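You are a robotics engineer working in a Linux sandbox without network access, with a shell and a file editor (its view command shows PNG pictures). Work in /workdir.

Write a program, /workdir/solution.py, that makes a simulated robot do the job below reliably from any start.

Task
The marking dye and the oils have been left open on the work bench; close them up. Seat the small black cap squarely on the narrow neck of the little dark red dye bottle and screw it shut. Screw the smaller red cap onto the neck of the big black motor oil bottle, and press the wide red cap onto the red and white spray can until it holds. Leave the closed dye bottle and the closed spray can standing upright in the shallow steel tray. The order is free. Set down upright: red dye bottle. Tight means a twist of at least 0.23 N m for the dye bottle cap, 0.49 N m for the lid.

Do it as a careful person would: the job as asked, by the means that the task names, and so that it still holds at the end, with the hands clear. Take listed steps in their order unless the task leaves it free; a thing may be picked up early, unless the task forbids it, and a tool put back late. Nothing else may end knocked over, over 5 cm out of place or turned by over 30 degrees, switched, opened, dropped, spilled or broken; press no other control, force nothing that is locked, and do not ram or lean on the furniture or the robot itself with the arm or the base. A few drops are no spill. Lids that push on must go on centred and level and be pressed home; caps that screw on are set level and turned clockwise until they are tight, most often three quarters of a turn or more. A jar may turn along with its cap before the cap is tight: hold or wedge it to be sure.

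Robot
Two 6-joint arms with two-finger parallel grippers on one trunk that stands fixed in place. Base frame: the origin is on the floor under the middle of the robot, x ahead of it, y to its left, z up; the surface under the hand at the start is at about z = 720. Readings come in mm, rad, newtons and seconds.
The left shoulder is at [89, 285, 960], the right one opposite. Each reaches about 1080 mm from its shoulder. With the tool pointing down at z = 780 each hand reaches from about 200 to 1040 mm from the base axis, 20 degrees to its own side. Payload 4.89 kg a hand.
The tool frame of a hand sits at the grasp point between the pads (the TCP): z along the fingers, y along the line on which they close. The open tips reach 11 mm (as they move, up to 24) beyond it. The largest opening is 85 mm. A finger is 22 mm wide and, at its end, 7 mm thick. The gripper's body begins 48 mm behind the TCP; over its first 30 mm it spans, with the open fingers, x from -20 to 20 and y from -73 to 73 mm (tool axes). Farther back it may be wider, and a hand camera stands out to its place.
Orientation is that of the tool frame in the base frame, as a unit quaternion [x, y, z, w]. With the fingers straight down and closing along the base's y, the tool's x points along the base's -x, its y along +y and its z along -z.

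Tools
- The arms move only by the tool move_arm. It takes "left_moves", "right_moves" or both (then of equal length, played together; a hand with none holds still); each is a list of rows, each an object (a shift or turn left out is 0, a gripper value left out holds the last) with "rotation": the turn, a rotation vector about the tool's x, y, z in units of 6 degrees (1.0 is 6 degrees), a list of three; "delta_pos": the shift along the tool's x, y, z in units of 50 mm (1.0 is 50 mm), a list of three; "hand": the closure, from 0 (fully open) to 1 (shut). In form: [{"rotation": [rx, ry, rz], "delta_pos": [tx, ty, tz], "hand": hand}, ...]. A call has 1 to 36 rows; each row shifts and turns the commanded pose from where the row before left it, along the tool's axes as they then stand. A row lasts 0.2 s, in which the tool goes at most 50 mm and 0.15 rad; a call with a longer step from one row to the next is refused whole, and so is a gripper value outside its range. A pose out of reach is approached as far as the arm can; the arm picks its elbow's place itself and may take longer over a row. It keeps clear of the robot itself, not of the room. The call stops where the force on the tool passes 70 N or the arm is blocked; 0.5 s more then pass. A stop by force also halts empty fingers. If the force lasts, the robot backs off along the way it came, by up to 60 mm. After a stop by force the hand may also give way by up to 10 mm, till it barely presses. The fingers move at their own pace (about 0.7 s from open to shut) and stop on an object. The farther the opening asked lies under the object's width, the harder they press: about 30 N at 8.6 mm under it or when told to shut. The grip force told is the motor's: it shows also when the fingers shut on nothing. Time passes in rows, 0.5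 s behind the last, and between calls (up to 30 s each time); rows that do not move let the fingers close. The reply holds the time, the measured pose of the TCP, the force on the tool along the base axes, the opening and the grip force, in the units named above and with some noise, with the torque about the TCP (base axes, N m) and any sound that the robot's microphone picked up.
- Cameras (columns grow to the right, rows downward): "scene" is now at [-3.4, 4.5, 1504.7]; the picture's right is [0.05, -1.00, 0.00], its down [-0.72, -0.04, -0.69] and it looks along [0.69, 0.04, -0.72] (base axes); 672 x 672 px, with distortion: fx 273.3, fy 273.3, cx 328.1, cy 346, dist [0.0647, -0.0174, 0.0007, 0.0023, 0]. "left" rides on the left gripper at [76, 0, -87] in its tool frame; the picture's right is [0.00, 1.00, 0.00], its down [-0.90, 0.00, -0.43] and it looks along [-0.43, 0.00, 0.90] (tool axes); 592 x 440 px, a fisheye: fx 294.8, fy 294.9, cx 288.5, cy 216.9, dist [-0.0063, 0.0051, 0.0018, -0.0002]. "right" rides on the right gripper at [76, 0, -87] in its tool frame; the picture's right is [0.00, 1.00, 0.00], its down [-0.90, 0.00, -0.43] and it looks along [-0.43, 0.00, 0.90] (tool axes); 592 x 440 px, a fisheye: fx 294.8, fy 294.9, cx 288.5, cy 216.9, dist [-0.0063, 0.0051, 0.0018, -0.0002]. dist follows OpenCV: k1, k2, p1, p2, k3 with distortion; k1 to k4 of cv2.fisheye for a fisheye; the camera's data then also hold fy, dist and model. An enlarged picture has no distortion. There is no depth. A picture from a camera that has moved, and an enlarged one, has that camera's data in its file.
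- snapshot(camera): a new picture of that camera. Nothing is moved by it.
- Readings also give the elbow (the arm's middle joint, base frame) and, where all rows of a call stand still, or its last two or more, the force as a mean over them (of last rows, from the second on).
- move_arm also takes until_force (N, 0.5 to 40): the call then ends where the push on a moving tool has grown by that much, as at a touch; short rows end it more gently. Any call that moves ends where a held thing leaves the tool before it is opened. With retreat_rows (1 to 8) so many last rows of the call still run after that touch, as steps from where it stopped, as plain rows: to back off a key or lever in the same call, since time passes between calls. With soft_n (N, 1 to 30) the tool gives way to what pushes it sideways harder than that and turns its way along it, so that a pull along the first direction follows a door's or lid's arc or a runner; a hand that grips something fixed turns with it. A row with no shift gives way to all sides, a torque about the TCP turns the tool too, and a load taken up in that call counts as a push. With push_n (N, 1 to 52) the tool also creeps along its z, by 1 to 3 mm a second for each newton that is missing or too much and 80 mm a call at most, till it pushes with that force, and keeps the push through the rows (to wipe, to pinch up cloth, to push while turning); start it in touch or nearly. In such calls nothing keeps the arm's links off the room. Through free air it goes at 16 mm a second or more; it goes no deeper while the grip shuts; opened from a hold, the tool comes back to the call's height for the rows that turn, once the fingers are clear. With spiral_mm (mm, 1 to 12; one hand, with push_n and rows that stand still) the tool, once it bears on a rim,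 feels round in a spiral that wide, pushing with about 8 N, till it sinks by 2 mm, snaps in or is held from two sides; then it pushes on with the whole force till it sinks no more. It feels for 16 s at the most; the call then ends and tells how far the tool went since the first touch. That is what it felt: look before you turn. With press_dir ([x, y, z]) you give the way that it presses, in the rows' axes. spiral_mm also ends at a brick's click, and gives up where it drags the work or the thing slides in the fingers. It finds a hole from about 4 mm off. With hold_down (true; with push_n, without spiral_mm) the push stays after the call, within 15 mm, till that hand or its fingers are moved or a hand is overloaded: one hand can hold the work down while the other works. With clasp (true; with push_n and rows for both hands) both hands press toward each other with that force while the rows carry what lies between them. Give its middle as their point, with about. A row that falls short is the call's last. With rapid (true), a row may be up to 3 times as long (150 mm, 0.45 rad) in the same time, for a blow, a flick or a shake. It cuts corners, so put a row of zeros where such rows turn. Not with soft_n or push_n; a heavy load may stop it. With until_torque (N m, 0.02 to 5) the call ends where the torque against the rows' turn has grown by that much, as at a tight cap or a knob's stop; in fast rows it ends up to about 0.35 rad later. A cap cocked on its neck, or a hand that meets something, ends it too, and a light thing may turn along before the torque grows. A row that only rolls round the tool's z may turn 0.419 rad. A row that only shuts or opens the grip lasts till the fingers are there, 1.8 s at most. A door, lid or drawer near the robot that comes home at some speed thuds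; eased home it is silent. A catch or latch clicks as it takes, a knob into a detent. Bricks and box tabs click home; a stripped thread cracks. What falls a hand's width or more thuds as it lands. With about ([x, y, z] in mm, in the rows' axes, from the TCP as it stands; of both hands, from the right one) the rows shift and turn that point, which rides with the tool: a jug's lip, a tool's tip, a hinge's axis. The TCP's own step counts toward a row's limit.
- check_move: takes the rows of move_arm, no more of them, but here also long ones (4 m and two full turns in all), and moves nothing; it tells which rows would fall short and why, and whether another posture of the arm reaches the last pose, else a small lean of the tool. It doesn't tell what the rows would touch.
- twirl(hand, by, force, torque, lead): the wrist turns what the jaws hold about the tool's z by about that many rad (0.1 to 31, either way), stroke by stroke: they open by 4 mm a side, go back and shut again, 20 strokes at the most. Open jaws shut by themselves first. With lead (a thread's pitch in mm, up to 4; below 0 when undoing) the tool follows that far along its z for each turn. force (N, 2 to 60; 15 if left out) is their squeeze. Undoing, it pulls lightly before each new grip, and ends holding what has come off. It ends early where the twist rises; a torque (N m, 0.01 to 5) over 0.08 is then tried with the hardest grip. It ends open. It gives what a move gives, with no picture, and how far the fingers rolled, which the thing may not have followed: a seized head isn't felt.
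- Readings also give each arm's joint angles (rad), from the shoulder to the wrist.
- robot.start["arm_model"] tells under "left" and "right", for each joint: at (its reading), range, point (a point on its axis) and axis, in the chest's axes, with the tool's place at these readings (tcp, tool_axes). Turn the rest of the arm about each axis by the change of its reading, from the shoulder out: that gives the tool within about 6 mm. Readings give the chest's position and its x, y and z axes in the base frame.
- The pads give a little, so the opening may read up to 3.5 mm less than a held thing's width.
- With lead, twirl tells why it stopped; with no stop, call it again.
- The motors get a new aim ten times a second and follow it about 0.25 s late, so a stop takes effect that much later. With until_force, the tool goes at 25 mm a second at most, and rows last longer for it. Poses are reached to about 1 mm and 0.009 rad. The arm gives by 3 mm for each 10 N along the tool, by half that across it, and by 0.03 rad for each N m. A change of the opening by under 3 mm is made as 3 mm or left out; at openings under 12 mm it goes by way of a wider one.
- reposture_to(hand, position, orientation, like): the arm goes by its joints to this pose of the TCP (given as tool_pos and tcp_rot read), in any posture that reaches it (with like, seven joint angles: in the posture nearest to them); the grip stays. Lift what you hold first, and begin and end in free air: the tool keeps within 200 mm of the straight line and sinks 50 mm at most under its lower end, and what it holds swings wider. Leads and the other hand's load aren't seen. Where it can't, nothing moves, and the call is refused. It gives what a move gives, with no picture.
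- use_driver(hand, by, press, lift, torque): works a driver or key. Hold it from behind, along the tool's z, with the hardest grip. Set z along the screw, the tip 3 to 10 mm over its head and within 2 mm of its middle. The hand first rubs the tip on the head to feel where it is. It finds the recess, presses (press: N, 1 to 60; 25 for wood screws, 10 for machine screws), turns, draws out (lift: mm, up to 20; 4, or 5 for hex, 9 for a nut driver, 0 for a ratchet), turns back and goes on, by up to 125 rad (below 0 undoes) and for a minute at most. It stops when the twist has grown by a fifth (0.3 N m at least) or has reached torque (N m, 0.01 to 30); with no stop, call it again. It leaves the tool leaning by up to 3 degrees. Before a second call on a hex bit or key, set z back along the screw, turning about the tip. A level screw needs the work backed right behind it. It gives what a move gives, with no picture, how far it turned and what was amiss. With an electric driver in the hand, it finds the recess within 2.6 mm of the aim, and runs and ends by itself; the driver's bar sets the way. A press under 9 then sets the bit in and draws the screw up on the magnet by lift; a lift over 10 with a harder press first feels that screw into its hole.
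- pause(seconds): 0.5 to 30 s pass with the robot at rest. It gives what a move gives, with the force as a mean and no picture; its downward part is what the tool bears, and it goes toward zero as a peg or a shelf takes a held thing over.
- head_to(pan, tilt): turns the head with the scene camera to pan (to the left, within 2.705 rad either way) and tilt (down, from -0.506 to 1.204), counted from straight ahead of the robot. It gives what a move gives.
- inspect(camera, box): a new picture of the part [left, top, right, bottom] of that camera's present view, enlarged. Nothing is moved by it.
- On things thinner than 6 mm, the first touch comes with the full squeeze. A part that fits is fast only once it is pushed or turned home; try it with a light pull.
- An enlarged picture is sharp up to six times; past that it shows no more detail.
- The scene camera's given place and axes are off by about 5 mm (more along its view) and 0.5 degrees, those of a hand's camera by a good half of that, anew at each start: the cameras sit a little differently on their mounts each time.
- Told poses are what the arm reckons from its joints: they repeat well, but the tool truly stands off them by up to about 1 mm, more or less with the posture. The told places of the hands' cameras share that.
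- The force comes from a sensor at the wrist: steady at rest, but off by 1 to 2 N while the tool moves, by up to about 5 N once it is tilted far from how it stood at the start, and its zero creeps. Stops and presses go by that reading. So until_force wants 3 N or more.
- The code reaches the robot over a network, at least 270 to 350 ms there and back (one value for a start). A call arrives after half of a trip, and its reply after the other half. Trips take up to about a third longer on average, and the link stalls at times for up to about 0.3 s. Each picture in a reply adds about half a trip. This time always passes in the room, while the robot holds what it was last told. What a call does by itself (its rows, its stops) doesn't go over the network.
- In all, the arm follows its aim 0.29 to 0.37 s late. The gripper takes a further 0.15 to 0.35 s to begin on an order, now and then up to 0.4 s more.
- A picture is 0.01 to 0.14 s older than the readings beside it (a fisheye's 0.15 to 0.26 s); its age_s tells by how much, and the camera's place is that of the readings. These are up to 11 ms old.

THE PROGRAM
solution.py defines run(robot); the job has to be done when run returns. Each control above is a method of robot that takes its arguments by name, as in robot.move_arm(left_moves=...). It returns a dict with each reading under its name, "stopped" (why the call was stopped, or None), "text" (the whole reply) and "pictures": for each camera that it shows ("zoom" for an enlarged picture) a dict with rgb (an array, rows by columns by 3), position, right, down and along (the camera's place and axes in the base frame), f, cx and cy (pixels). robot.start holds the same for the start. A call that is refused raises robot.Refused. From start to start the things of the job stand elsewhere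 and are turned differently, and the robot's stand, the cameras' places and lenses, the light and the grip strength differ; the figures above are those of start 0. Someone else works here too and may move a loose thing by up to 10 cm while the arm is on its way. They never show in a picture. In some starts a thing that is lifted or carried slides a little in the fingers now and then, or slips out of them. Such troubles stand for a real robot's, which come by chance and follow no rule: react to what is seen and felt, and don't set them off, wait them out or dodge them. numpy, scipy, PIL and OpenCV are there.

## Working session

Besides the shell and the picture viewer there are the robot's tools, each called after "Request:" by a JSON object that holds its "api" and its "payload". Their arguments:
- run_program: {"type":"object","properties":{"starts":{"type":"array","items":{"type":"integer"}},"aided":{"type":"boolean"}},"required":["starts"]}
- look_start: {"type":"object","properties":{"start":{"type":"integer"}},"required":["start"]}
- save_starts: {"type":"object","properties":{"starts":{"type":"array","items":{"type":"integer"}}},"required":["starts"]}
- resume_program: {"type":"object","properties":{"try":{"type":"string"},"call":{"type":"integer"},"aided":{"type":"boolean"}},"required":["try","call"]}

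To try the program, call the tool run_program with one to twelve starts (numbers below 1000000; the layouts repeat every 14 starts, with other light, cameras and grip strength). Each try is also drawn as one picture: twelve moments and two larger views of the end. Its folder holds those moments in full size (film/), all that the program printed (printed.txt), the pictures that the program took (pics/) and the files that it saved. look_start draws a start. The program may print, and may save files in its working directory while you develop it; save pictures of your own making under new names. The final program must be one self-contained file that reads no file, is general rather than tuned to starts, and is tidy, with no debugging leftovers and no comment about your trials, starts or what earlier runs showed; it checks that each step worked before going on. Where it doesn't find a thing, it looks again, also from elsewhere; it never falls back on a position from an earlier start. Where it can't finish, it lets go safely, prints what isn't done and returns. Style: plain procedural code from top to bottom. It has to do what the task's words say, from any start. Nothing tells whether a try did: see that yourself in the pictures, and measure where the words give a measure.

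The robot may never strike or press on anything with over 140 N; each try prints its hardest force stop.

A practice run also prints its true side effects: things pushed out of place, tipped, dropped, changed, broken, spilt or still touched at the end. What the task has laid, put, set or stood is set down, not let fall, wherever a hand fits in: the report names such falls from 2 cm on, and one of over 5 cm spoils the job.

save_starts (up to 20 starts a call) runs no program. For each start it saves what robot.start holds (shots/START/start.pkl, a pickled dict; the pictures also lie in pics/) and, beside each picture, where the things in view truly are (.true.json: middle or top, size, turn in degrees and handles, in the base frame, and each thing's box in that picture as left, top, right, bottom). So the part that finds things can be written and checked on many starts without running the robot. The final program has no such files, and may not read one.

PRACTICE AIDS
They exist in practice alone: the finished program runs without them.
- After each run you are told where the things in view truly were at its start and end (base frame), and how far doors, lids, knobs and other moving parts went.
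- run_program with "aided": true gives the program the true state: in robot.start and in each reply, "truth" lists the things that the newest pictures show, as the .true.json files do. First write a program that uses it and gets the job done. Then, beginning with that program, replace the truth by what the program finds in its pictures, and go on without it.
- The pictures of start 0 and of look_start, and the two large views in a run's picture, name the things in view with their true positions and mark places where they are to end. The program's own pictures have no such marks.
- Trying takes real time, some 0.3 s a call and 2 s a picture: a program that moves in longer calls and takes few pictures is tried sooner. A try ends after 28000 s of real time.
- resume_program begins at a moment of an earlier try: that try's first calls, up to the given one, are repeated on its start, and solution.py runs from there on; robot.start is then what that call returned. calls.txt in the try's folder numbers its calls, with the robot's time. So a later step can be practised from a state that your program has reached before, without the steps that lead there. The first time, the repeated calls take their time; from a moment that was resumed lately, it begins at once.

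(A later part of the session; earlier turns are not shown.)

```bash
cd /workdir && ls && wc -l src/* && cat src/a_head.py src/b_arm.py src/c_move.py
```

```text
dev
pics
runs
shots
solution.py
src
start0
   80 src/a_head.py
  130 src/b_arm.py
  197 src/c_move.py
  147 src/d_see.py
  167 src/e_look.py
  536 src/f_job.py
 1257 total
"""Cap the dye bottle, the motor oil bottle and the spray can; stand the dye bottle and the can in the tray.

Lengths are in mm and angles in degrees, in the base frame. A hand's pose is (x, y, z, yaw, tilt): at
yaw 0 and tilt 0 the fingers point down with the camera on the robot's side, and a positive tilt swings
the fingers toward the camera's side. A thing's place is (x, y, yaw) on the bench. Heights of things count
from the bench.
"""
import cv2
import numpy as np
from scipy import spatial
from scipy.spatial.transform import Rotation

BENCH = 720.0
UP = np.array([0.0, 0.0, 1.0])
SIDE = {'left': 1.0, 'right': -1.0}
OTHER = {'left': 'right', 'right': 'left'}
PARKED = {'left': (420.0, 440.0, 1230.0, 0.0, 0.0), 'right': (480.0, -380.0, 1150.0, 0.0, 0.0)}
CAMERA_ON_TOOL = np.array([76.0, 0.0, -87.0])
CAMERA_AXES = np.array([[0.0, 1.0, 0.0], [-0.902, 0.0, -0.431], [-0.431, 0.0, 0.902]])
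YAWS = np.arange(-260.0, 261.0, 10.0)
ROOMY, NARROW = 25.0, 3.0  # gaps to other things: ample, and the least that will do
LIFT = 120.0               # clears the clutter even if the carried thing slides down in the fingers
TRAY_FLOOR = 4.0
THREAD_PITCH = 3.5

WIDTH = {'dye cap': 28, 'oil cap': 40, 'can cap': 66, 'dye': 56, 'oil': 58, 'can': 66}
HEIGHT = {'dye cap': 14, 'oil cap': 22, 'can cap': 46, 'dye': 139, 'oil': 223, 'can': 162}
TIP_HEIGHT = {'dye cap': 1.0, 'oil cap': 3.0, 'can cap': 25.0}  # of the fingertips, over a gripped cap's rim
SEATED = {'dye': 132.0, 'oil': 207.5, 'can': 131.0}             # of the rim of a cap that is set on
TIGHT = {'dye': 0.23, 'oil': 0.49}                              # N m
# Where to take a body: heights and tilts to steady it; pairs of height and tilt to carry it and to stand it up.
HOLDS = {'dye': ((70, 88), (-70, 70, 80, 90)), 'oil': ((90, 120, 145), (-80, -65, -50, 50, 65, 80))}
CARRIES = {'dye': ((74, -45), (86, -60)), 'can': ((108, -60), (112, -70))}
RIGHTINGS = {'dye': ((74, -45), (86, -60), (74, 45), (74, 60), (80, 75), (86, 83)),
             'can': ((108, -60), (112, -70), (100, 62), (100, 75), (100, 90))}

# The room that each thing takes, with its cap on, as upright prisms: (height, half length, half width, corner).
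BULK = {
    'dye cap': [(14, 14, 14, 14)], 'oil cap': [(22, 20, 20, 20)], 'can cap': [(46, 33, 33, 33)],
    'dye': [(108, 28, 28, 28), (121, 21, 21, 21), (147, 14, 14, 14)],
    'can': [(176, 33, 33, 33)],
    'oil': [(175, 58.5, 29, 14), (195, 45, 26, 16), (232, 20, 20, 20)],
    'tray': [(22, 110, 70, 6)],
    'fallen dye': [(56, 73, 28, 4)], 'fallen can': [(66, 88, 33, 4)],
}

# How things look, in level sections: (height, radius) or (height, half length, half width, corner), and for a
# fallen thing in upright ones: (distance from its middle, radius, height of its axis).
# body: sections that span the outline; rims: further edges; paint: (colour, slope of the surface, section);
# rings: (height, least radius, greatest radius) of the circles that show from straight above;
# period: the turn after which a thing that is not round looks the same again.
DYE_LOOK = {'body': [(0, 25), (3, 27.5), (102, 28), (133, 12.5)], 'rings': (102, 26, 30),
            'paint': [('maroon', 40, (109, 24)), ('maroon', 0, (50, 28))]}
OIL_BODY = [(0, 53, 22, 14), (152, 57, 25, 16), (174, 47, 24, 16)]
LOOKS = {
    'dye cap': {'body': [(0, 14), (14, 14)], 'rings': (14, 12, 15),
                'paint': [('black', 90, (14, 9)), ('bench', 90, (7, 24))]},
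    'oil cap': {'body': [(0, 19.5), (21, 18.7)], 'rings': (21, 15, 20.5),
                'paint': [('red', 90, (22, 15)), ('bench', 90, (11, 32))]},
    'can cap': {'body': [(0, 33), (44, 31)], 'rings': (44, 27, 33),
                'paint': [('red', 90, (46, 27)), ('reddish', 0, (25, 30))]},
    'dye': DYE_LOOK,
    'closed dye': DYE_LOOK,
    'can': {'body': [(0, 32), (118, 32.5), (135, 28)], 'rims': [(151, 15), (161, 8)], 'rings': (151, 6, 18),
            'paint': [('steel', 70, (142, 18)), ('neutral', 0, (85, 30)), ('reddish', 0, (6, 31))]},
    'closed can': {'body': [(130, 33), (174, 31.3)], 'rings': (174, 27, 33.5),
                   'paint': [('red', 90, (176, 27)), ('reddish', 0, (150, 30)), ('neutral', 0, (85, 30))]},
    'oil': {'body': OIL_BODY, 'rims': [(219, 15.8)], 'rings': (219, 14, 18), 'period': 180,
            'paint': [('black', 45, (166, 49, 22, 16)), ('black', 0, (135, 57, 25, 16))]},
    'closed oil': {'body': OIL_BODY, 'rims': [(226, 18.7)], 'rings': (226, 15, 20.5), 'period': 180,
                   'paint': [('black', 0, (135, 57, 25, 16)), ('red', 90, (227, 15))]},
    'tray': {'body': [(0, 106, 66, 6), (22, 109, 69, 6)], 'rims': [(22, 109, 69, 6)], 'period': 180,
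             'paint': [('steel', 90, (4, 80, 40, 6))]},
    'fallen dye': {'body': [(-73, 25, 28), (-70, 27.5, 28), (29, 28, 28), (60, 12.5, 28)], 'period': 360,
                   'paint': [('maroon', 0, (-55, 28, 28)), ('maroon', 0, (22, 28, 28)), ('black', 0, (66, 13, 28))]},
    'fallen can': {'body': [(-88, 32, 33), (42, 33, 33), (86, 31.3, 33)], 'period': 360,
                   'paint': [('reddish', 0, (-78, 32, 33)), ('neutral', 0, (36, 32, 33)), ('red', 0, (52, 32, 33))]},
}

state = {}


# ---------------------------------------------------------------- the arms and the room around them

def unit(v):
    return v / np.maximum(np.linalg.norm(v, axis=-1, keepdims=True), 1e-9)


def wrapped(angle, period=360.0):
    return (angle + period / 2) % period - period / 2


def tool_axes(poses):
    """The tool's x, y and z axes, as the columns of a matrix for each pose."""
    yaw, tilt = np.radians(poses[..., 3]), np.radians(poses[..., 4])[..., None]
    ahead = np.stack([-np.cos(yaw), -np.sin(yaw), 0 * yaw], axis=-1)
    x = ahead * np.cos(tilt) + UP * np.sin(tilt)
    z = ahead * np.sin(tilt) - UP * np.cos(tilt)
    return np.stack([x, np.cross(z, x), z], axis=-1)


def shoulder(hand):
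    return np.array([60.0, 420.0 * SIDE[hand], 960.0])


def heading(hand, wrist):
    """The direction of the plane in which the arm bends, in rad."""
    reach = wrist - shoulder(hand)
    span = np.maximum(np.hypot(reach[..., 0], reach[..., 1]), 134.0)
    return np.arctan2(reach[..., 1], reach[..., 0]) + SIDE[hand] * np.arcsin(134.0 / span)


def tip_reach(opening):
    """How far the fingertips stand beyond the TCP."""
    return float(np.interp(opening, (14, 28, 40, 50, 66, 76, 85), (24.3, 23.8, 22.6, 21.0, 17.4, 14.4, 11.0)))


def hand_balls(opening):
    """Balls (x, y, z, radius) in the tool's axes that cover the fingers, and those that cover the rest."""
    tip, half = tip_reach(opening), opening / 2
    finger = [(7, half + 4, tip - 4, 4), (7, half + 4, tip - 14, 4), (6, half + 7, tip - 26, 7),
              (10, half + 7, tip - 42, 9), (8, half + 21, tip - 54, 10), (8, half / 2 + 41, tip - 75, 10),
              (8, half / 3 + 50, tip - 97, 10)]
    fingers = [(sx * x, sy * y, z, r) for x, y, z, r in finger for sx in (-1, 1) for sy in (-1, 1)]
    body = [(x, y, -58, 10) for x in (-10, 10) for y in (-12, 12)] + [(0, y, -82, 22) for y in (-18, 18)]
    body += [(29 * np.cos(a), 29 * np.sin(a), -112, 9) for a in np.arange(8) * np.pi / 4]
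    body += [(-46, y, z, 11) for y in (-9, 9) for z in (-97, -116)] + [(82, 0, -102, 20), (52, 0, -118, 11)]
    body += [(0, 0, z, 40) for z in range(-140, -290, -28)]
    return np.array(fingers, float), np.array(body, float)


def arm_balls(hand, poses, opening):
    """Centres and radii of balls that cover hand and arm, fingers first, and whether each pose is in reach."""
    axes = tool_axes(poses)
    wrist = poses[:, :3] - 242.0 * axes[:, :, 2]
    turn = heading(hand, wrist)
    out = np.stack([np.cos(turn), np.sin(turn), 0 * turn], axis=-1)
    inward = SIDE[hand] * np.cross(out, UP)
    hinge = np.cross(axes[:, :, 2], np.cross(UP, out))
    forearm_end = wrist - 100.0 * unit(hinge) - 134.0 * inward
    line = forearm_end - shoulder(hand)
    span = np.linalg.norm(line, axis=1)
    rise = np.arctan2(line[:, 2], (line * out).sum(axis=1))
    rise += np.arccos(np.clip((425.0 ** 2 + span ** 2 - 392.0 ** 2) / (850.0 * span), -1, 1))
    elbow = shoulder(hand) + 425.0 * (out * np.cos(rise)[:, None] + UP * np.sin(rise)[:, None])
    roll = np.degrees(np.arccos(np.clip(-(axes[:, :, 0] * unit(hinge)).sum(axis=1), -1, 1)))
    in_reach = (span > 170) & (span < 806) & (np.linalg.norm(hinge, axis=1) > 0.3) & (roll < 168)
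    in_reach &= np.abs(poses[:, 3] - np.degrees(turn)) < 180
    links = [(shoulder(hand) + 138 * inward, elbow + 138 * inward, 62, 9), (elbow, forearm_end, 50, 9),
             (forearm_end - 20 * inward, forearm_end + 150 * inward, 44, 5),
             (forearm_end + 134 * inward - 20 * unit(hinge), wrist, 44, 4),
             (shoulder(hand) + 0 * inward, shoulder(hand) + 150 * inward, 66, 4)]
    balls = np.vstack(hand_balls(opening))
    centres = [poses[:, None, :3] + balls[:, :3] @ axes.transpose(0, 2, 1)]
    centres += [np.linspace(a, b, count, axis=1) for a, b, _, count in links]
    radii = np.concatenate([balls[:, 3]] + [np.full(count, r) for _, _, r, count in links])
    return np.concatenate(centres, axis=1), radii, in_reach


def in_plan(points, place):
    """The points' x and y in the axes of a thing at that place."""
    c, s = np.cos(np.radians(place[2])), np.sin(np.radians(place[2]))
    return (points[..., :2] - place[:2]) @ np.array([[c, -s], [s, c]])


def prism_distance(points, place, prism):
    height, length, width, corner = prism
    over = np.abs(in_plan(points, place)) - [length - corner, width - corner]
    beside = np.linalg.norm(np.maximum(over, 0), axis=-1) + np.minimum(over.max(axis=-1), 0) - corner
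    above = points[..., 2] - BENCH - height
    return np.hypot(np.maximum(beside, 0), np.maximum(above, 0)) + np.minimum(np.maximum(beside, above), 0)


def gap_between(centres, radii, their_centres, their_radii):
    """The gap between one arm in each of its poses and the other arm, less the margin that the robot keeps."""
    between = spatial.distance.cdist(centres.reshape(-1, 3), their_centres) - their_radii
    return 2 * ((between.min(axis=1).reshape(len(centres), -1) - radii).min(axis=1) - 12)


def clearance(hand, poses, opening, touching=(), load=(), other_pose=None):
    """The least gap at each pose between the arm, with its load, and all else; -1000 where out of reach.

    The load is a list of balls in the tool's axes. The things named in touching do not count.
    """
    poses = np.atleast_2d(np.asarray(poses, float))
    centres, radii, in_reach = arm_balls(hand, poses, opening)
    fingers, body = (len(balls) for balls in hand_balls(opening))
    x, y, z = np.moveaxis(centres, 2, 0)
    # The bench's low clutter; the hand against its own upper arm, forearm and shoulder.
    gaps = [4 * (z - radii - BENCH - np.where((x > 440) & (y < -60), 68, 38))[:, fingers:]]
    own = np.linalg.norm(centres[:, :fingers + body - 4, None] - centres[:, None, -31:-13], axis=3)
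    gaps.append((own - radii[:fingers + body - 4, None] - radii[-31:-13]).min(axis=2))
    gaps.append((np.linalg.norm(centres[:, :fingers + body] - centres[:, -1:], axis=2) - radii[:fingers + body] - 66))
    if len(load):
        load = np.asarray(load, float)
        carried = poses[:, None, :3] + load[:, :3] @ tool_axes(poses).transpose(0, 2, 1)
        centres, radii = np.concatenate([centres, carried], axis=1), np.append(radii, load[:, 3])
    x, y, z = np.moveaxis(centres, 2, 0)
    # The cage wall with its shelves and hanging tools; the robot's own plate.
    gaps += [625 - y - radii, np.maximum.reduce([720 - x, 450 - y, z - 1120]) - radii,
             np.maximum.reduce([720 - x, 385 - y, z - 960]) - radii,
             np.hypot(np.maximum(x - 162, 0), np.maximum(z - 798, 0)) - radii]
    for name, place in state['places'].items():
        if name not in touching:
            gaps += [prism_distance(centres, place, prism) - radii for prism in BULK.get(look_of(name), BULK[name])]
    other = OTHER[hand]
    other_pose = pose_of(other) if other_pose is None else other_pose
    theirs, their_radii, _ = arm_balls(other, np.array([other_pose]), reading(other, 'gripper_width'))
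    gaps.append(gap_between(centres, radii, theirs[0], their_radii)[:, None])
    return np.where(in_reach, np.concatenate(gaps, axis=1).min(axis=1), -1000.0)


# ---------------------------------------------------------------- moving

def call(control, **arguments):
    reply = getattr(state['robot'], control)(**arguments)
    if 'left_tool_pos' in reply:
        state['reply'] = reply
    return reply


def attempt(step, *arguments):
    """Do the step; return whether it worked, and say why if it did not."""
    try:
        step(*arguments)
        return True
    except (RuntimeError, state['robot'].Refused) as trouble:
        print(f'{step.__name__}: {trouble}')
        return False


def reading(hand, what):
    return np.array(state['reply'][f'{hand}_{what}'], float)


def measured_axes(hand):
    return Rotation.from_quat(reading(hand, 'tcp_rot')).as_matrix()


def pose_of(hand):
    position, axes = reading(hand, 'tool_pos'), measured_axes(hand)
    middle = np.degrees(heading(hand, position - 242.0 * axes[:, 2]))
    yaw = middle + wrapped(np.degrees(np.arctan2(-axes[0, 1], axes[1, 1])) - middle)
    return np.append(position, [yaw, np.degrees(np.arctan2(axes[2, 0], -axes[2, 2]))])


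def path_through(corners, step=40.0, turn=7.5):
    """Poses along straight legs from corner to corner, one for each row, easing in and out of each leg."""
    poses = []
    for a, b in zip(corners, corners[1:]):
        change = np.asarray(b, float) - a
        rows = max(np.linalg.norm(change[:3]) / step, np.linalg.norm(change[3:]) / turn)
        count = int(np.ceil(rows)) + (2 if rows > 0.5 else 0)
        pace = np.minimum(1.0, (np.minimum(np.arange(count), np.arange(count)[::-1]) + 1) / 3)
        poses += [a + change * done for done in np.cumsum(pace) / pace.sum()]
    return np.array(poses or [corners[-1]], float)


def rows_along(hand, poses):
    position, axes = reading(hand, 'tool_pos'), measured_axes(hand)
    rows = []
    for pose, next_axes in zip(poses, tool_axes(poses)):
        turn = Rotation.from_matrix(axes.T @ next_axes).as_rotvec(degrees=True)
        rows.append({'rotation': (turn / 6).tolist(), 'delta_pos': (axes.T @ (pose[:3] - position) / 50).tolist()})
        position, axes = pose[:3], next_axes
    return rows


def play(hand, rows, **options):
    """Play the rows; return why they were stopped, or None."""
    for first in range(0, len(rows), 36):
        reply = call('move_arm', **{f'{hand}_moves': rows[first:first + 36]}, **options)
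        if 'out of reach' in reply['text']:
            raise RuntimeError(f'the {hand} hand could not get where it was sent')
        if reply['stopped']:
            return reply['stopped']
    return None


def glide(hand, *corners, step=40.0, turn=7.5):
    """Move through free air along straight legs."""
    stopped = play(hand, rows_along(hand, path_through([pose_of(hand), *corners], step, turn)))
    if stopped:
        raise RuntimeError(f'the {hand} hand was stopped: {stopped}')


def feel(hand, goal, force, step=4.0):
    """Move slowly toward the goal; return whether something was touched on the way."""
    return play(hand, rows_along(hand, path_through([pose_of(hand), goal], step)), until_force=force) is not None


def set_opening(hand, opening):
    play(hand, [{'hand': float(np.clip(1 - opening / 85, 0, 1))}])
    return float(reading(hand, 'gripper_width'))


def holds_vessel():
    return state['held'] is not None and state['held'][1]['name'] in CARRIES


def ways_between(start, goal, level):
    """Lists of corners to try: up, across and down at several heights, then by scattered points.

    The first height clears the tallest thing, so that it does no harm if someone has moved one. A bottle or
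    the can is rather carried low and round what is in the way, so that it does not fall far if it slips.
    """
    if np.abs(goal - start)[[0, 1, 3, 4]].max() < 20:
        yield [goal]
    if holds_vessel():
        for detour in sorted(grid(240, 80), key=np.linalg.norm):
            for turn in np.array([0.0, -0.5, 0.5]) * (goal[3] - start[3]):
                yield [(start + goal) / 2 + [*detour, 0.0, turn, 0.0], goal]
    for height in (1030, 1080, 980, 1130, 1180, 920, BENCH):
        up, over = (raised(end, max(0.0, height - end[2])) for end in (start, goal))
        yield [up, over, goal]
        yield [up, np.append(over[:3], up[3:]), over, goal]
        yield [up, np.append(up[:3], over[3:]), over, goal]
        if not level:
            yield [up, np.append(up[:4], 0.0), np.append(over[:4], 0.0), over, goal]
    scatter = np.random.default_rng(0).normal(size=(120, 2, 5)) * [70, 70, 90, 25, 0 if level else 15]
    scatter[:, :, 2] = np.abs(scatter[:, :, 2])
    for first, second in scatter:
        yield [start + first, goal + second, goal]


def robot_agrees(hand, corners):
    """Whether the robot itself finds the whole way in reach and clear of its own body."""
    poses = path_through([pose_of(hand), *corners])
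    poses = poses[::-1][::int(np.ceil(len(poses) / 36))][::-1]
    return 'fall short' not in call('check_move', **{f'{hand}_moves': rows_along(hand, poses)})['text']


def route(hand, goal, start=None, touching=(), load=(), other_pose=None):
    """A way to the goal that keeps clear of everything, as (gap, corners)."""
    def gaps(poses):
        return clearance(hand, poses, float(reading(hand, 'gripper_width')), touching, load, other_pose)
    first, goal = np.asarray(pose_of(hand) if start is None else start, float), np.asarray(goal, float)
    least = min(NARROW, gaps(first)[0] - 3)
    wanted, best, refusals = gaps([first, goal]).min() - 3, (-np.inf, None), 0
    for tried, corners in enumerate(ways_between(first, goal, len(load) > 0)):
        if gaps(corners).min() > max(best[0], least):
            gap = gaps(path_through([first, *corners], 20.0, 6.0)).min()
            if gap > max(best[0], least):
                if start is None and not robot_agrees(hand, corners):
                    refusals += 1
                else:
                    best = (gap, corners)
        if refusals > 8 or best[0] >= min(wanted, 30 if tried < 12 else 12):
            break
    return best


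def travel(hand, goal, load=(), step=40.0):
    _, corners = route(hand, goal, load=load)
    if corners is None:
        raise RuntimeError(f'there is no clear way for the {hand} hand')
    glide(hand, *corners, step=step)


def park(hand):
    if np.abs(pose_of(hand) - PARKED[hand]).max() > 5:
        travel(hand, PARKED[hand])


# ---------------------------------------------------------------- choosing poses

def fan(point, tilts, offset=(0.0, 0.0, 0.0)):
    """Poses from all round and at each tilt that have the point at that offset in the tool's axes."""
    poses = np.array([[*point, yaw, tilt] for tilt in tilts for yaw in YAWS], float)
    poses[:, :3] -= tool_axes(poses) @ np.asarray(offset, float)
    return poses


def raised(poses, by):
    return poses + np.array([0.0, 0.0, by, 0.0, 0.0])


def backed(poses, by):
    return poses - by * np.concatenate([tool_axes(poses)[..., 2], 0 * poses[..., 3:]], axis=-1)


def merit(hand, stages, opening, touching=(), load=(), alone=False):
    """The least gap over the stages of each way to do a thing; more than ROOMY is no better."""
    other_pose = PARKED[OTHER[hand]] if alone else None
    gaps = [clearance(hand, poses, opening, touching, load, other_pose) for poses in stages]
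    return np.minimum(ROOMY, np.min(gaps, axis=0))


def go_to_best(hand, stages, gaps, cost=0.0, load=()):
    """Travel to the first stage of the roomiest way that the hand can get to; return that way's stages."""
    turn = np.abs(stages[0][:, 3] - pose_of(hand)[3])
    order = [k for k in np.argsort(cost + 0.02 * turn - gaps) if gaps[k] > NARROW]
    for k in order[:4] + order[4:60:7]:
        _, corners = route(hand, stages[0][k], load=load)
        if corners is not None and robot_agrees(hand, corners + [poses[k] for poses in stages[1:]]):
            step, turn = (15.0, 4.0) if holds_vessel() else (30.0, 7.5) if len(load) else (40.0, 7.5)
            glide(hand, *corners, step=step, turn=turn)
            return [poses[k] for poses in stages]
    raise RuntimeError(f'the {hand} hand has no room')


def settle(hand, pose):
    """Go the last short way to the pose and correct what is left over."""
    for _ in range(3):
        if np.linalg.norm(pose_of(hand)[:2] - pose[:2]) < 0.3 and abs(pose_of(hand)[2] - pose[2]) < 1:
            break
        glide(hand, pose, step=15.0)
```

```bash
cd /workdir && cat src/d_see.py src/e_look.py
```

```text
# ---------------------------------------------------------------- finding things in a picture

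def pixels_of(picture, points):
    rays = points - picture['position']
    depth = np.maximum(rays @ picture['along'], 1.0)
    return np.stack([picture['cx'] + picture['f'] * (rays @ picture['right']) / depth,
                     picture['cy'] + picture['f'] * (rays @ picture['down']) / depth], axis=-1).astype(np.float32)


def sample(image, pixels):
    return cv2.remap(image, pixels, None, cv2.INTER_LINEAR)


def ramp(values, low, high):
    return np.clip((values - low) / (high - low), 0, 1)


def study(picture, point):
    """Add maps of the colours and of the edges' directions, as sharp as 2 mm at that point."""
    blur = max(1.0, 1.8 * picture['f'] / ((point - picture['position']) @ picture['along']))
    image = picture['rgb'].astype(np.float32)
    pixels = image[::6, ::6].reshape(-1, 3)
    bright = np.argsort(pixels.min(axis=1))[int(0.7 * len(pixels)):int(0.95 * len(pixels))]
    image /= np.median(pixels[bright], axis=0) + 1
    r, g, b = np.moveaxis(cv2.GaussianBlur(image, (0, 0), 0.6 * blur), 2, 0)
    light, tint, blue = (r + g + b) / 3, (r - g) / (r + g + 0.05), (b - g) / (b + g + 0.05)
    picture['reddish'] = reddish = ramp(tint, 0.05, 0.12) * ramp((g - b) / (np.abs(r - g) + 0.02), 0.45, 0.25)
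    picture['neutral'] = neutral = ramp(np.abs(tint), 0.1, 0.05)
    picture['red'] = reddish * np.maximum(ramp(tint, 0.27, 0.38), ramp(light, 0.42, 0.55))
    picture['maroon'] = reddish * ramp(tint, 0.38, 0.3)
    picture['black'] = neutral * ramp(light, 0.8, 0.5)
    picture['steel'] = neutral * ramp(blue, 0.0, 0.025)
    picture['bench'] = ramp(blue, 0.025, 0.01) * ramp(light, 0.3, 0.45)
    down, right = np.gradient(cv2.GaussianBlur(np.log(image + 0.1), (0, 0), 0.6 * blur) * blur, axis=(0, 1))
    edges = np.stack([right ** 2 - down ** 2, 2 * right * down, right ** 2 + down ** 2], axis=2).mean(axis=3)
    edges = cv2.GaussianBlur(edges, (0, 0), 0.7 * blur)
    picture['edges'] = edges / (edges[..., 2:] + 0.04 * np.sqrt(edges[..., 2:]) + 1e-9)
    picture['edges'][..., 2] = 0.0  # the credit for an edge of any direction, given only where the view is blocked
    return picture


def section(level, yaw, count=32):
    """Points at even steps round a section, and the direction along it at each."""
    height, length, width, corner = level if len(level) == 4 else (level[0], *[level[1]] * 3)
    turn = (np.arange(65) + 0.5) * np.pi / 32
    rim = np.sign(np.cos(turn)) * (length - corner) + 1j * np.sign(np.sin(turn)) * (width - corner)
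    rim += corner * np.exp(1j * turn)
    way = np.append(0, np.cumsum(np.abs(np.diff(rim))))
    rim = np.interp((np.arange(count) + 0.5) * way[-1] / count, way, rim)
    x, y, z = rim.real, rim.imag, np.full(count, height)
    if len(level) == 3:
        x, y, z = z, x, y + level[2]
    plan = (x + 1j * y) * np.exp(1j * np.radians(yaw))
    points = np.stack([plan.real, plan.imag, BENCH + z], axis=1)
    return points, unit(np.roll(points, -1, axis=0) - np.roll(points, 1, axis=0))


def outline(picture, shape, place, count=48):
    """Points along the thing's outline, counted from its foot, and the direction along it at each."""
    corners = np.vstack([section(level, place[2], 96)[0] for level in shape])
    rays = corners + [*place[:2], 0.0] - picture['position']
    view = unit(rays.mean(axis=0))
    across = unit(np.cross(view, picture['down']))
    axes = np.stack([across, np.cross(view, across)])
    flat = (rays @ axes.T) / (rays @ view)[:, None]
    loop = cv2.convexHull((1000 * flat).astype(np.float32), returnPoints=False)[:, 0]
    loop = np.append(loop, loop[0])
    steps = np.diff(flat[loop], axis=0)
    way = np.append(0, np.cumsum(np.linalg.norm(steps, axis=1)))
    marks = (np.arange(count) + 0.5) * way[-1] / count
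    along = unit(steps[np.searchsorted(way, marks) - 1])
    points = np.stack([np.interp(marks, way, corners[loop, k]) for k in range(3)], axis=1)
    return points, along @ axes


def edge_match(picture, feet, points, along):
    """How well edges in the picture follow the closed line of points, in all of its parts, for each foot."""
    tangents = np.diff(pixels_of(picture, feet.mean(axis=0) + np.array([points, points + along])), axis=0)[0] @ [1, 1j]
    twice = -(tangents / (np.abs(tangents) + 1e-9)) ** 2
    edges = sample(picture['edges'], pixels_of(picture, feet + points))
    agreement = edges[..., 0] * twice.real + edges[..., 1] * twice.imag + edges[..., 2]
    parts = agreement.reshape(len(feet), 8, -1).mean(axis=2)
    return np.exp(np.log(np.maximum(parts, 0) + 0.1).mean(axis=1)) - 0.1


def likeness(picture, look, place, shifts):
    """How well the picture shows a thing of that look at each shift from the place, from 0 to 1."""
    feet = np.c_[shifts + place[:2], np.zeros(len(shifts))][:, None]
    edges, paints = [edge_match(picture, feet, *outline(picture, LOOKS[look]['body'], place))], []
    for level in LOOKS[look].get('rims', ()):
        points, along = section(level, place[2])
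        edges.append(edge_match(picture, feet, points, along))
    for colour, slope, level in LOOKS[look]['paint']:
        points, along = section(level, place[2], 16)
        axis = unit(np.cross(along[0], along[4]))
        facing = np.cross(along, axis) * np.cos(np.radians(slope)) + axis * np.sin(np.radians(slope))
        seen = (facing * unit(picture['position'] - points - [*place[:2], 0.0])).sum(axis=1) > 0.25
        if seen.sum() > 1:
            paints.append(sample(picture[colour], pixels_of(picture, feet + points[seen])).mean(axis=1))
    if not paints:
        return np.zeros(len(shifts))
    return np.mean(edges, axis=0) * np.sqrt(np.mean(paints, axis=0) * (0.1 + 0.9 * np.min(paints, axis=0)))


def grid(reach, step):
    line = np.arange(-reach, reach + step / 2, step)
    return np.stack(np.meshgrid(line, line), axis=-1).reshape(-1, 2)


def best_near(picture, look, place, reach, step, turns):
    shifts, best = grid(reach, step), (-1.0, place)
    for turn in turns if 'period' in LOOKS[look] else [0.0]:
        scores = likeness(picture, look, place + [0, 0, turn], shifts)
        if scores.max() > best[0]:
            best = (scores.max(), place + np.append(shifts[scores.argmax()], turn))
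    return best


def find(picture, look, spots, reach=32):
    """The best match for a thing of that look within reach of the spots, as (likeness, place)."""
    turns = range(0, LOOKS[look].get('period', 0), 10)
    seeds = [best_near(picture, look, np.array([x, y, 0.0]), reach, 4, turns) for x, y in spots]
    found = []
    for _, place in sorted(seeds, key=lambda seed: -seed[0])[:5]:
        _, place = best_near(picture, look, place, 4, 2, (-6, -3, 0, 3, 6))
        found.append(best_near(picture, look, place, 2, 1, (-2, -1, 0, 1, 2)))
    return max(found, key=lambda match: match[0])


def centre_of_rings(picture, look, place):
    """The point, near the place, about which a round thing seen from above is most nearly round."""
    height, inner, outer = LOOKS[look]['rings']
    radii = np.arange(inner, outer, 0.2)[:, None]
    turn = np.linspace(0, 2 * np.pi, 90, endpoint=False)
    rings = np.stack(np.broadcast_arrays(radii * np.cos(turn), radii * np.sin(turn), BENCH + height), axis=-1)
    image = picture['rgb'].astype(np.float32)
    logs = cv2.GaussianBlur(np.log(image + 0.05 * image.mean()), (0, 0), 1.2)

    def roundness(centre):
        steps = np.diff(sample(logs, pixels_of(picture, rings + [*centre, 0.0])), axis=0)
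        return ((steps / (np.abs(steps) + 0.05)).mean(axis=1) ** 2).sum()
    centre = place[:2]
    for reach, step in ((3.0, 0.5), (0.4, 0.1)):
        centre = max(centre + grid(reach, step), key=roundness)
    return np.append(centre, place[2])


# ---------------------------------------------------------------- looking

def look_of(name):
    return ('fallen ' if name in state['fallen'] else 'closed ' if name in state['closed'] else '') + name


def place_of(name):
    if name not in state['places']:
        raise RuntimeError(f'the {name} has not been found')
    return state['places'][name]


def foot_of(name, height=0.0):
    return np.array([*place_of(name)[:2], BENCH + height])


def zoom(camera, point, spread):
    """A studied, enlarged picture about the point, reaching that many rad to each side."""
    lens = state['lenses'][camera]
    if camera == 'scene':
        ray = np.array([lens['right'], lens['down'], lens['along']]) @ (point - lens['position'])
    else:
        ray = CAMERA_AXES @ (measured_axes(camera).T @ (point - reading(camera, 'tool_pos')) - CAMERA_ON_TOOL)
    off = np.arctan2(np.hypot(ray[0], ray[1]), ray[2])
    middle = [lens['cx'], lens['cy']] + lens['f'] * (np.tan(off) if camera == 'scene' else off) * unit(ray[:2])
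    size = np.array(lens['rgb'].shape[1::-1])
    half = min(spread * lens['f'], size.min() / 2)
    middle = np.clip(middle, half, size - half)
    box = [int(edge) for edge in (*(middle - half), *(middle + half))]
    return study(dict(call('inspect', camera=camera, box=box)['pictures']['zoom']), point)


def view_from(hand, point, tilts, distance):
    """Bring the hand's camera that far from the point, facing it as steeply as it can."""
    poses = fan(point, tilts, CAMERA_ON_TOOL + distance * CAMERA_AXES[2])
    set_opening(hand, 85)
    go_to_best(hand, [poses], merit(hand, [poses], 85.0), -0.2 * poses[:, 4])


def views(with_head):
    """Pictures of the bench, each with the spots that it covers: from the head, then from either hand."""
    def spots(near, far, right, left):
        return [(x, y) for x in range(near, far, 64) for y in range(right, left, 64)]
    park('right')
    park('left')
    if with_head:
        yield zoom('scene', np.array([430.0, -20.0, 760.0]), 0.58), spots(190, 720, -460, 420)
        yield zoom('scene', np.array([850.0, 180.0, 720.0]), 0.3), spots(620, 1060, -10, 380)
    for hand, x, y in (('left', 350, 220), ('right', 350, -30), ('right', 350, -280), ('left', 810, 180)):
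        point = np.array([x, y, 780.0])
        view_from(hand, point, (25, 10, -5), 520.0)
        yield zoom(hand, point, 0.7), spots(x - 192, x + 257, y - 192, y + 193)
        park(hand)


def search(names, with_head):
    """Look for the things in one view after another; return those that turn up somewhere new."""
    places, missing, new = state['places'], list(names), []
    for picture, spots in views(with_head) if missing else ():
        for name in [name for name in missing if name != 'tray' or spots[0][0] > 600]:
            sure = 0.5 if name == 'tray' else 0.4
            if name in places:
                score, place = find(picture, look_of(name), [places[name][:2]], 20)
                if score > sure and np.linalg.norm(place[:2] - places[name][:2]) < 25:
                    missing.remove(name)
                    continue
            looks = ['closed ' + name, 'fallen ' + name] if name in state['closed'] else [name]
            matches = [(*find(picture, look, spots), look) for look in looks if look in LOOKS]
            score, place, look = max(matches, key=lambda match: match[0])
            if score > sure:
                places[name] = place
                state['fallen'] = state['fallen'] | {name} if 'fallen' in look else state['fallen'] - {name}
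                missing.remove(name)
                new.append(name)
        if not missing:
            break
    return new


def survey():
    """Find all that is still to be handled and measure what is new; search again for what was mistaken."""
    places = state['places']
    names = [name for name in ('oil', 'can', 'dye') if name not in state['stowed']]
    names += [name + ' cap' for name in names if name not in state['closed']] + ([] if state['stowed'] else ['tray'])
    for with_head in (True, False):
        near = [name for name in search(names, with_head) if name != 'tray' and places[name][0] < 700]
        names = [name for name in near if not attempt(measure, 'left' if places[name][1] > 0 else 'right', name)]


def locate(hand, name, load=()):
    """Measure the thing's place from straight above, and again with the hand turned round.

    The error in the camera's mount turns with the hand and so drops out.
    """
    look, opening = look_of(name), float(reading(hand, 'gripper_width'))
    first, second = np.nonzero(np.abs(np.abs(np.subtract.outer(YAWS, YAWS)) - 135) <= 45)
    for _ in range(4):
        top = foot_of(name, WIDTH[name] if name in state['fallen'] else LOOKS[look]['rings'][0])
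        views = [fan(foot_of(name, HEIGHT[name] + height), [0], CAMERA_ON_TOOL) for height in (190, 260, 340)]
        rooms = [merit(hand, [poses], opening, (), load) for poses in views]
        stages = [np.vstack([poses[which] for poses in views]) for which in (first, second)]
        gaps = np.concatenate([np.minimum(room[first], room[second]) for room in rooms])
        cost = 0.05 * (stages[0][:, 2] - np.abs(stages[0][:, 3] - stages[1][:, 3]))
        seen, turns = [], []
        for pose in go_to_best(hand, stages, gaps, cost, load):
            travel(hand, pose, load)
            picture = zoom(hand, top, 0.42)
            score, place = find(picture, look, [top[:2]], 24)
            if score < 0.3:
                score, place = find(picture, look, top[:2] + grid(48, 48), 24)
                if score < 0.45:
                    raise RuntimeError(f'the {name} is not where it was')
            state['places'][name] = place = place if name in state['fallen'] else centre_of_rings(picture, look, place)
            if np.linalg.norm(place[:2] - top[:2]) > 20:
                break
            seen.append(place[0] + 1j * place[1])
            turns.append(np.exp(1j * np.radians(pose[3])))
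        else:
            centre = (seen[0] * turns[1] - seen[1] * turns[0]) / (turns[1] - turns[0])
            place[:2] = centre.real, centre.imag
            if np.linalg.norm(place[:2] - top[:2]) < 12:
                return
    raise RuntimeError(f'the {name} could not be measured')


def measure(hand, name):
    """Clear the way and locate the thing with that hand, or with the other if it stands far over on its side."""
    looker = hand if SIDE[hand] * foot_of(name)[1] > -200 else OTHER[hand]
    park(OTHER[looker])
    locate(looker, name)
    park(OTHER[hand])


def locate_tray():
    """Measure the tray's place with the left hand's camera, allowing for what stands in it."""
    places, point = state['places'], foot_of('tray', 22)
    view_from('left', point, (15, 0, -15), 330.0)
    picture = zoom('left', point, 0.6)
    for name in filter(in_tray, ('can', 'dye')):
        height, radius = BULK[name][-1][0], WIDTH[name] / 2 + 3
        points, _ = outline(picture, [(0, radius), (height, radius)], places[name])
        hidden = pixels_of(picture, points + foot_of(name, -BENCH)).astype(np.int32)
        cv2.fillConvexPoly(picture['edges'], hidden, (0.0, 0.0, 0.4))
        cv2.fillConvexPoly(picture['steel'], hidden, 0.8)
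    score, place = find(picture, 'tray', point[:2] + grid(64, 64), 40)
    if score < 0.33:
        raise RuntimeError('the tray is not where it was')
    shift = place[:2] - places['tray'][:2]
    places['tray'] = place
    for name in state['stowed'] if np.linalg.norm(shift) > 15 else ():
        places[name][:2] += shift


def in_tray(name):
    places = state['places']
    return name in places and prism_distance(foot_of(name, -50), places['tray'], BULK['tray'][0]) < 8 - WIDTH[name] / 2


def confirm(hand, name):
    """Make sure that the thing is in its place just ahead of the hand, on the bench or on the tray's floor."""
    point = foot_of(name, 0.7 * (WIDTH if name in state['fallen'] else HEIGHT)[name])
    picture = zoom(hand, point, 0.7)
    levels = [dict(picture, position=picture['position'] - floor * UP) for floor in (-3.0, 0.0, TRAY_FLOOR, 7.0)]
    if max(find(level, look_of(name), [point[:2]], 4)[0] for level in levels) < 0.3:
        raise RuntimeError(f'the {name} is not where it should be')
```

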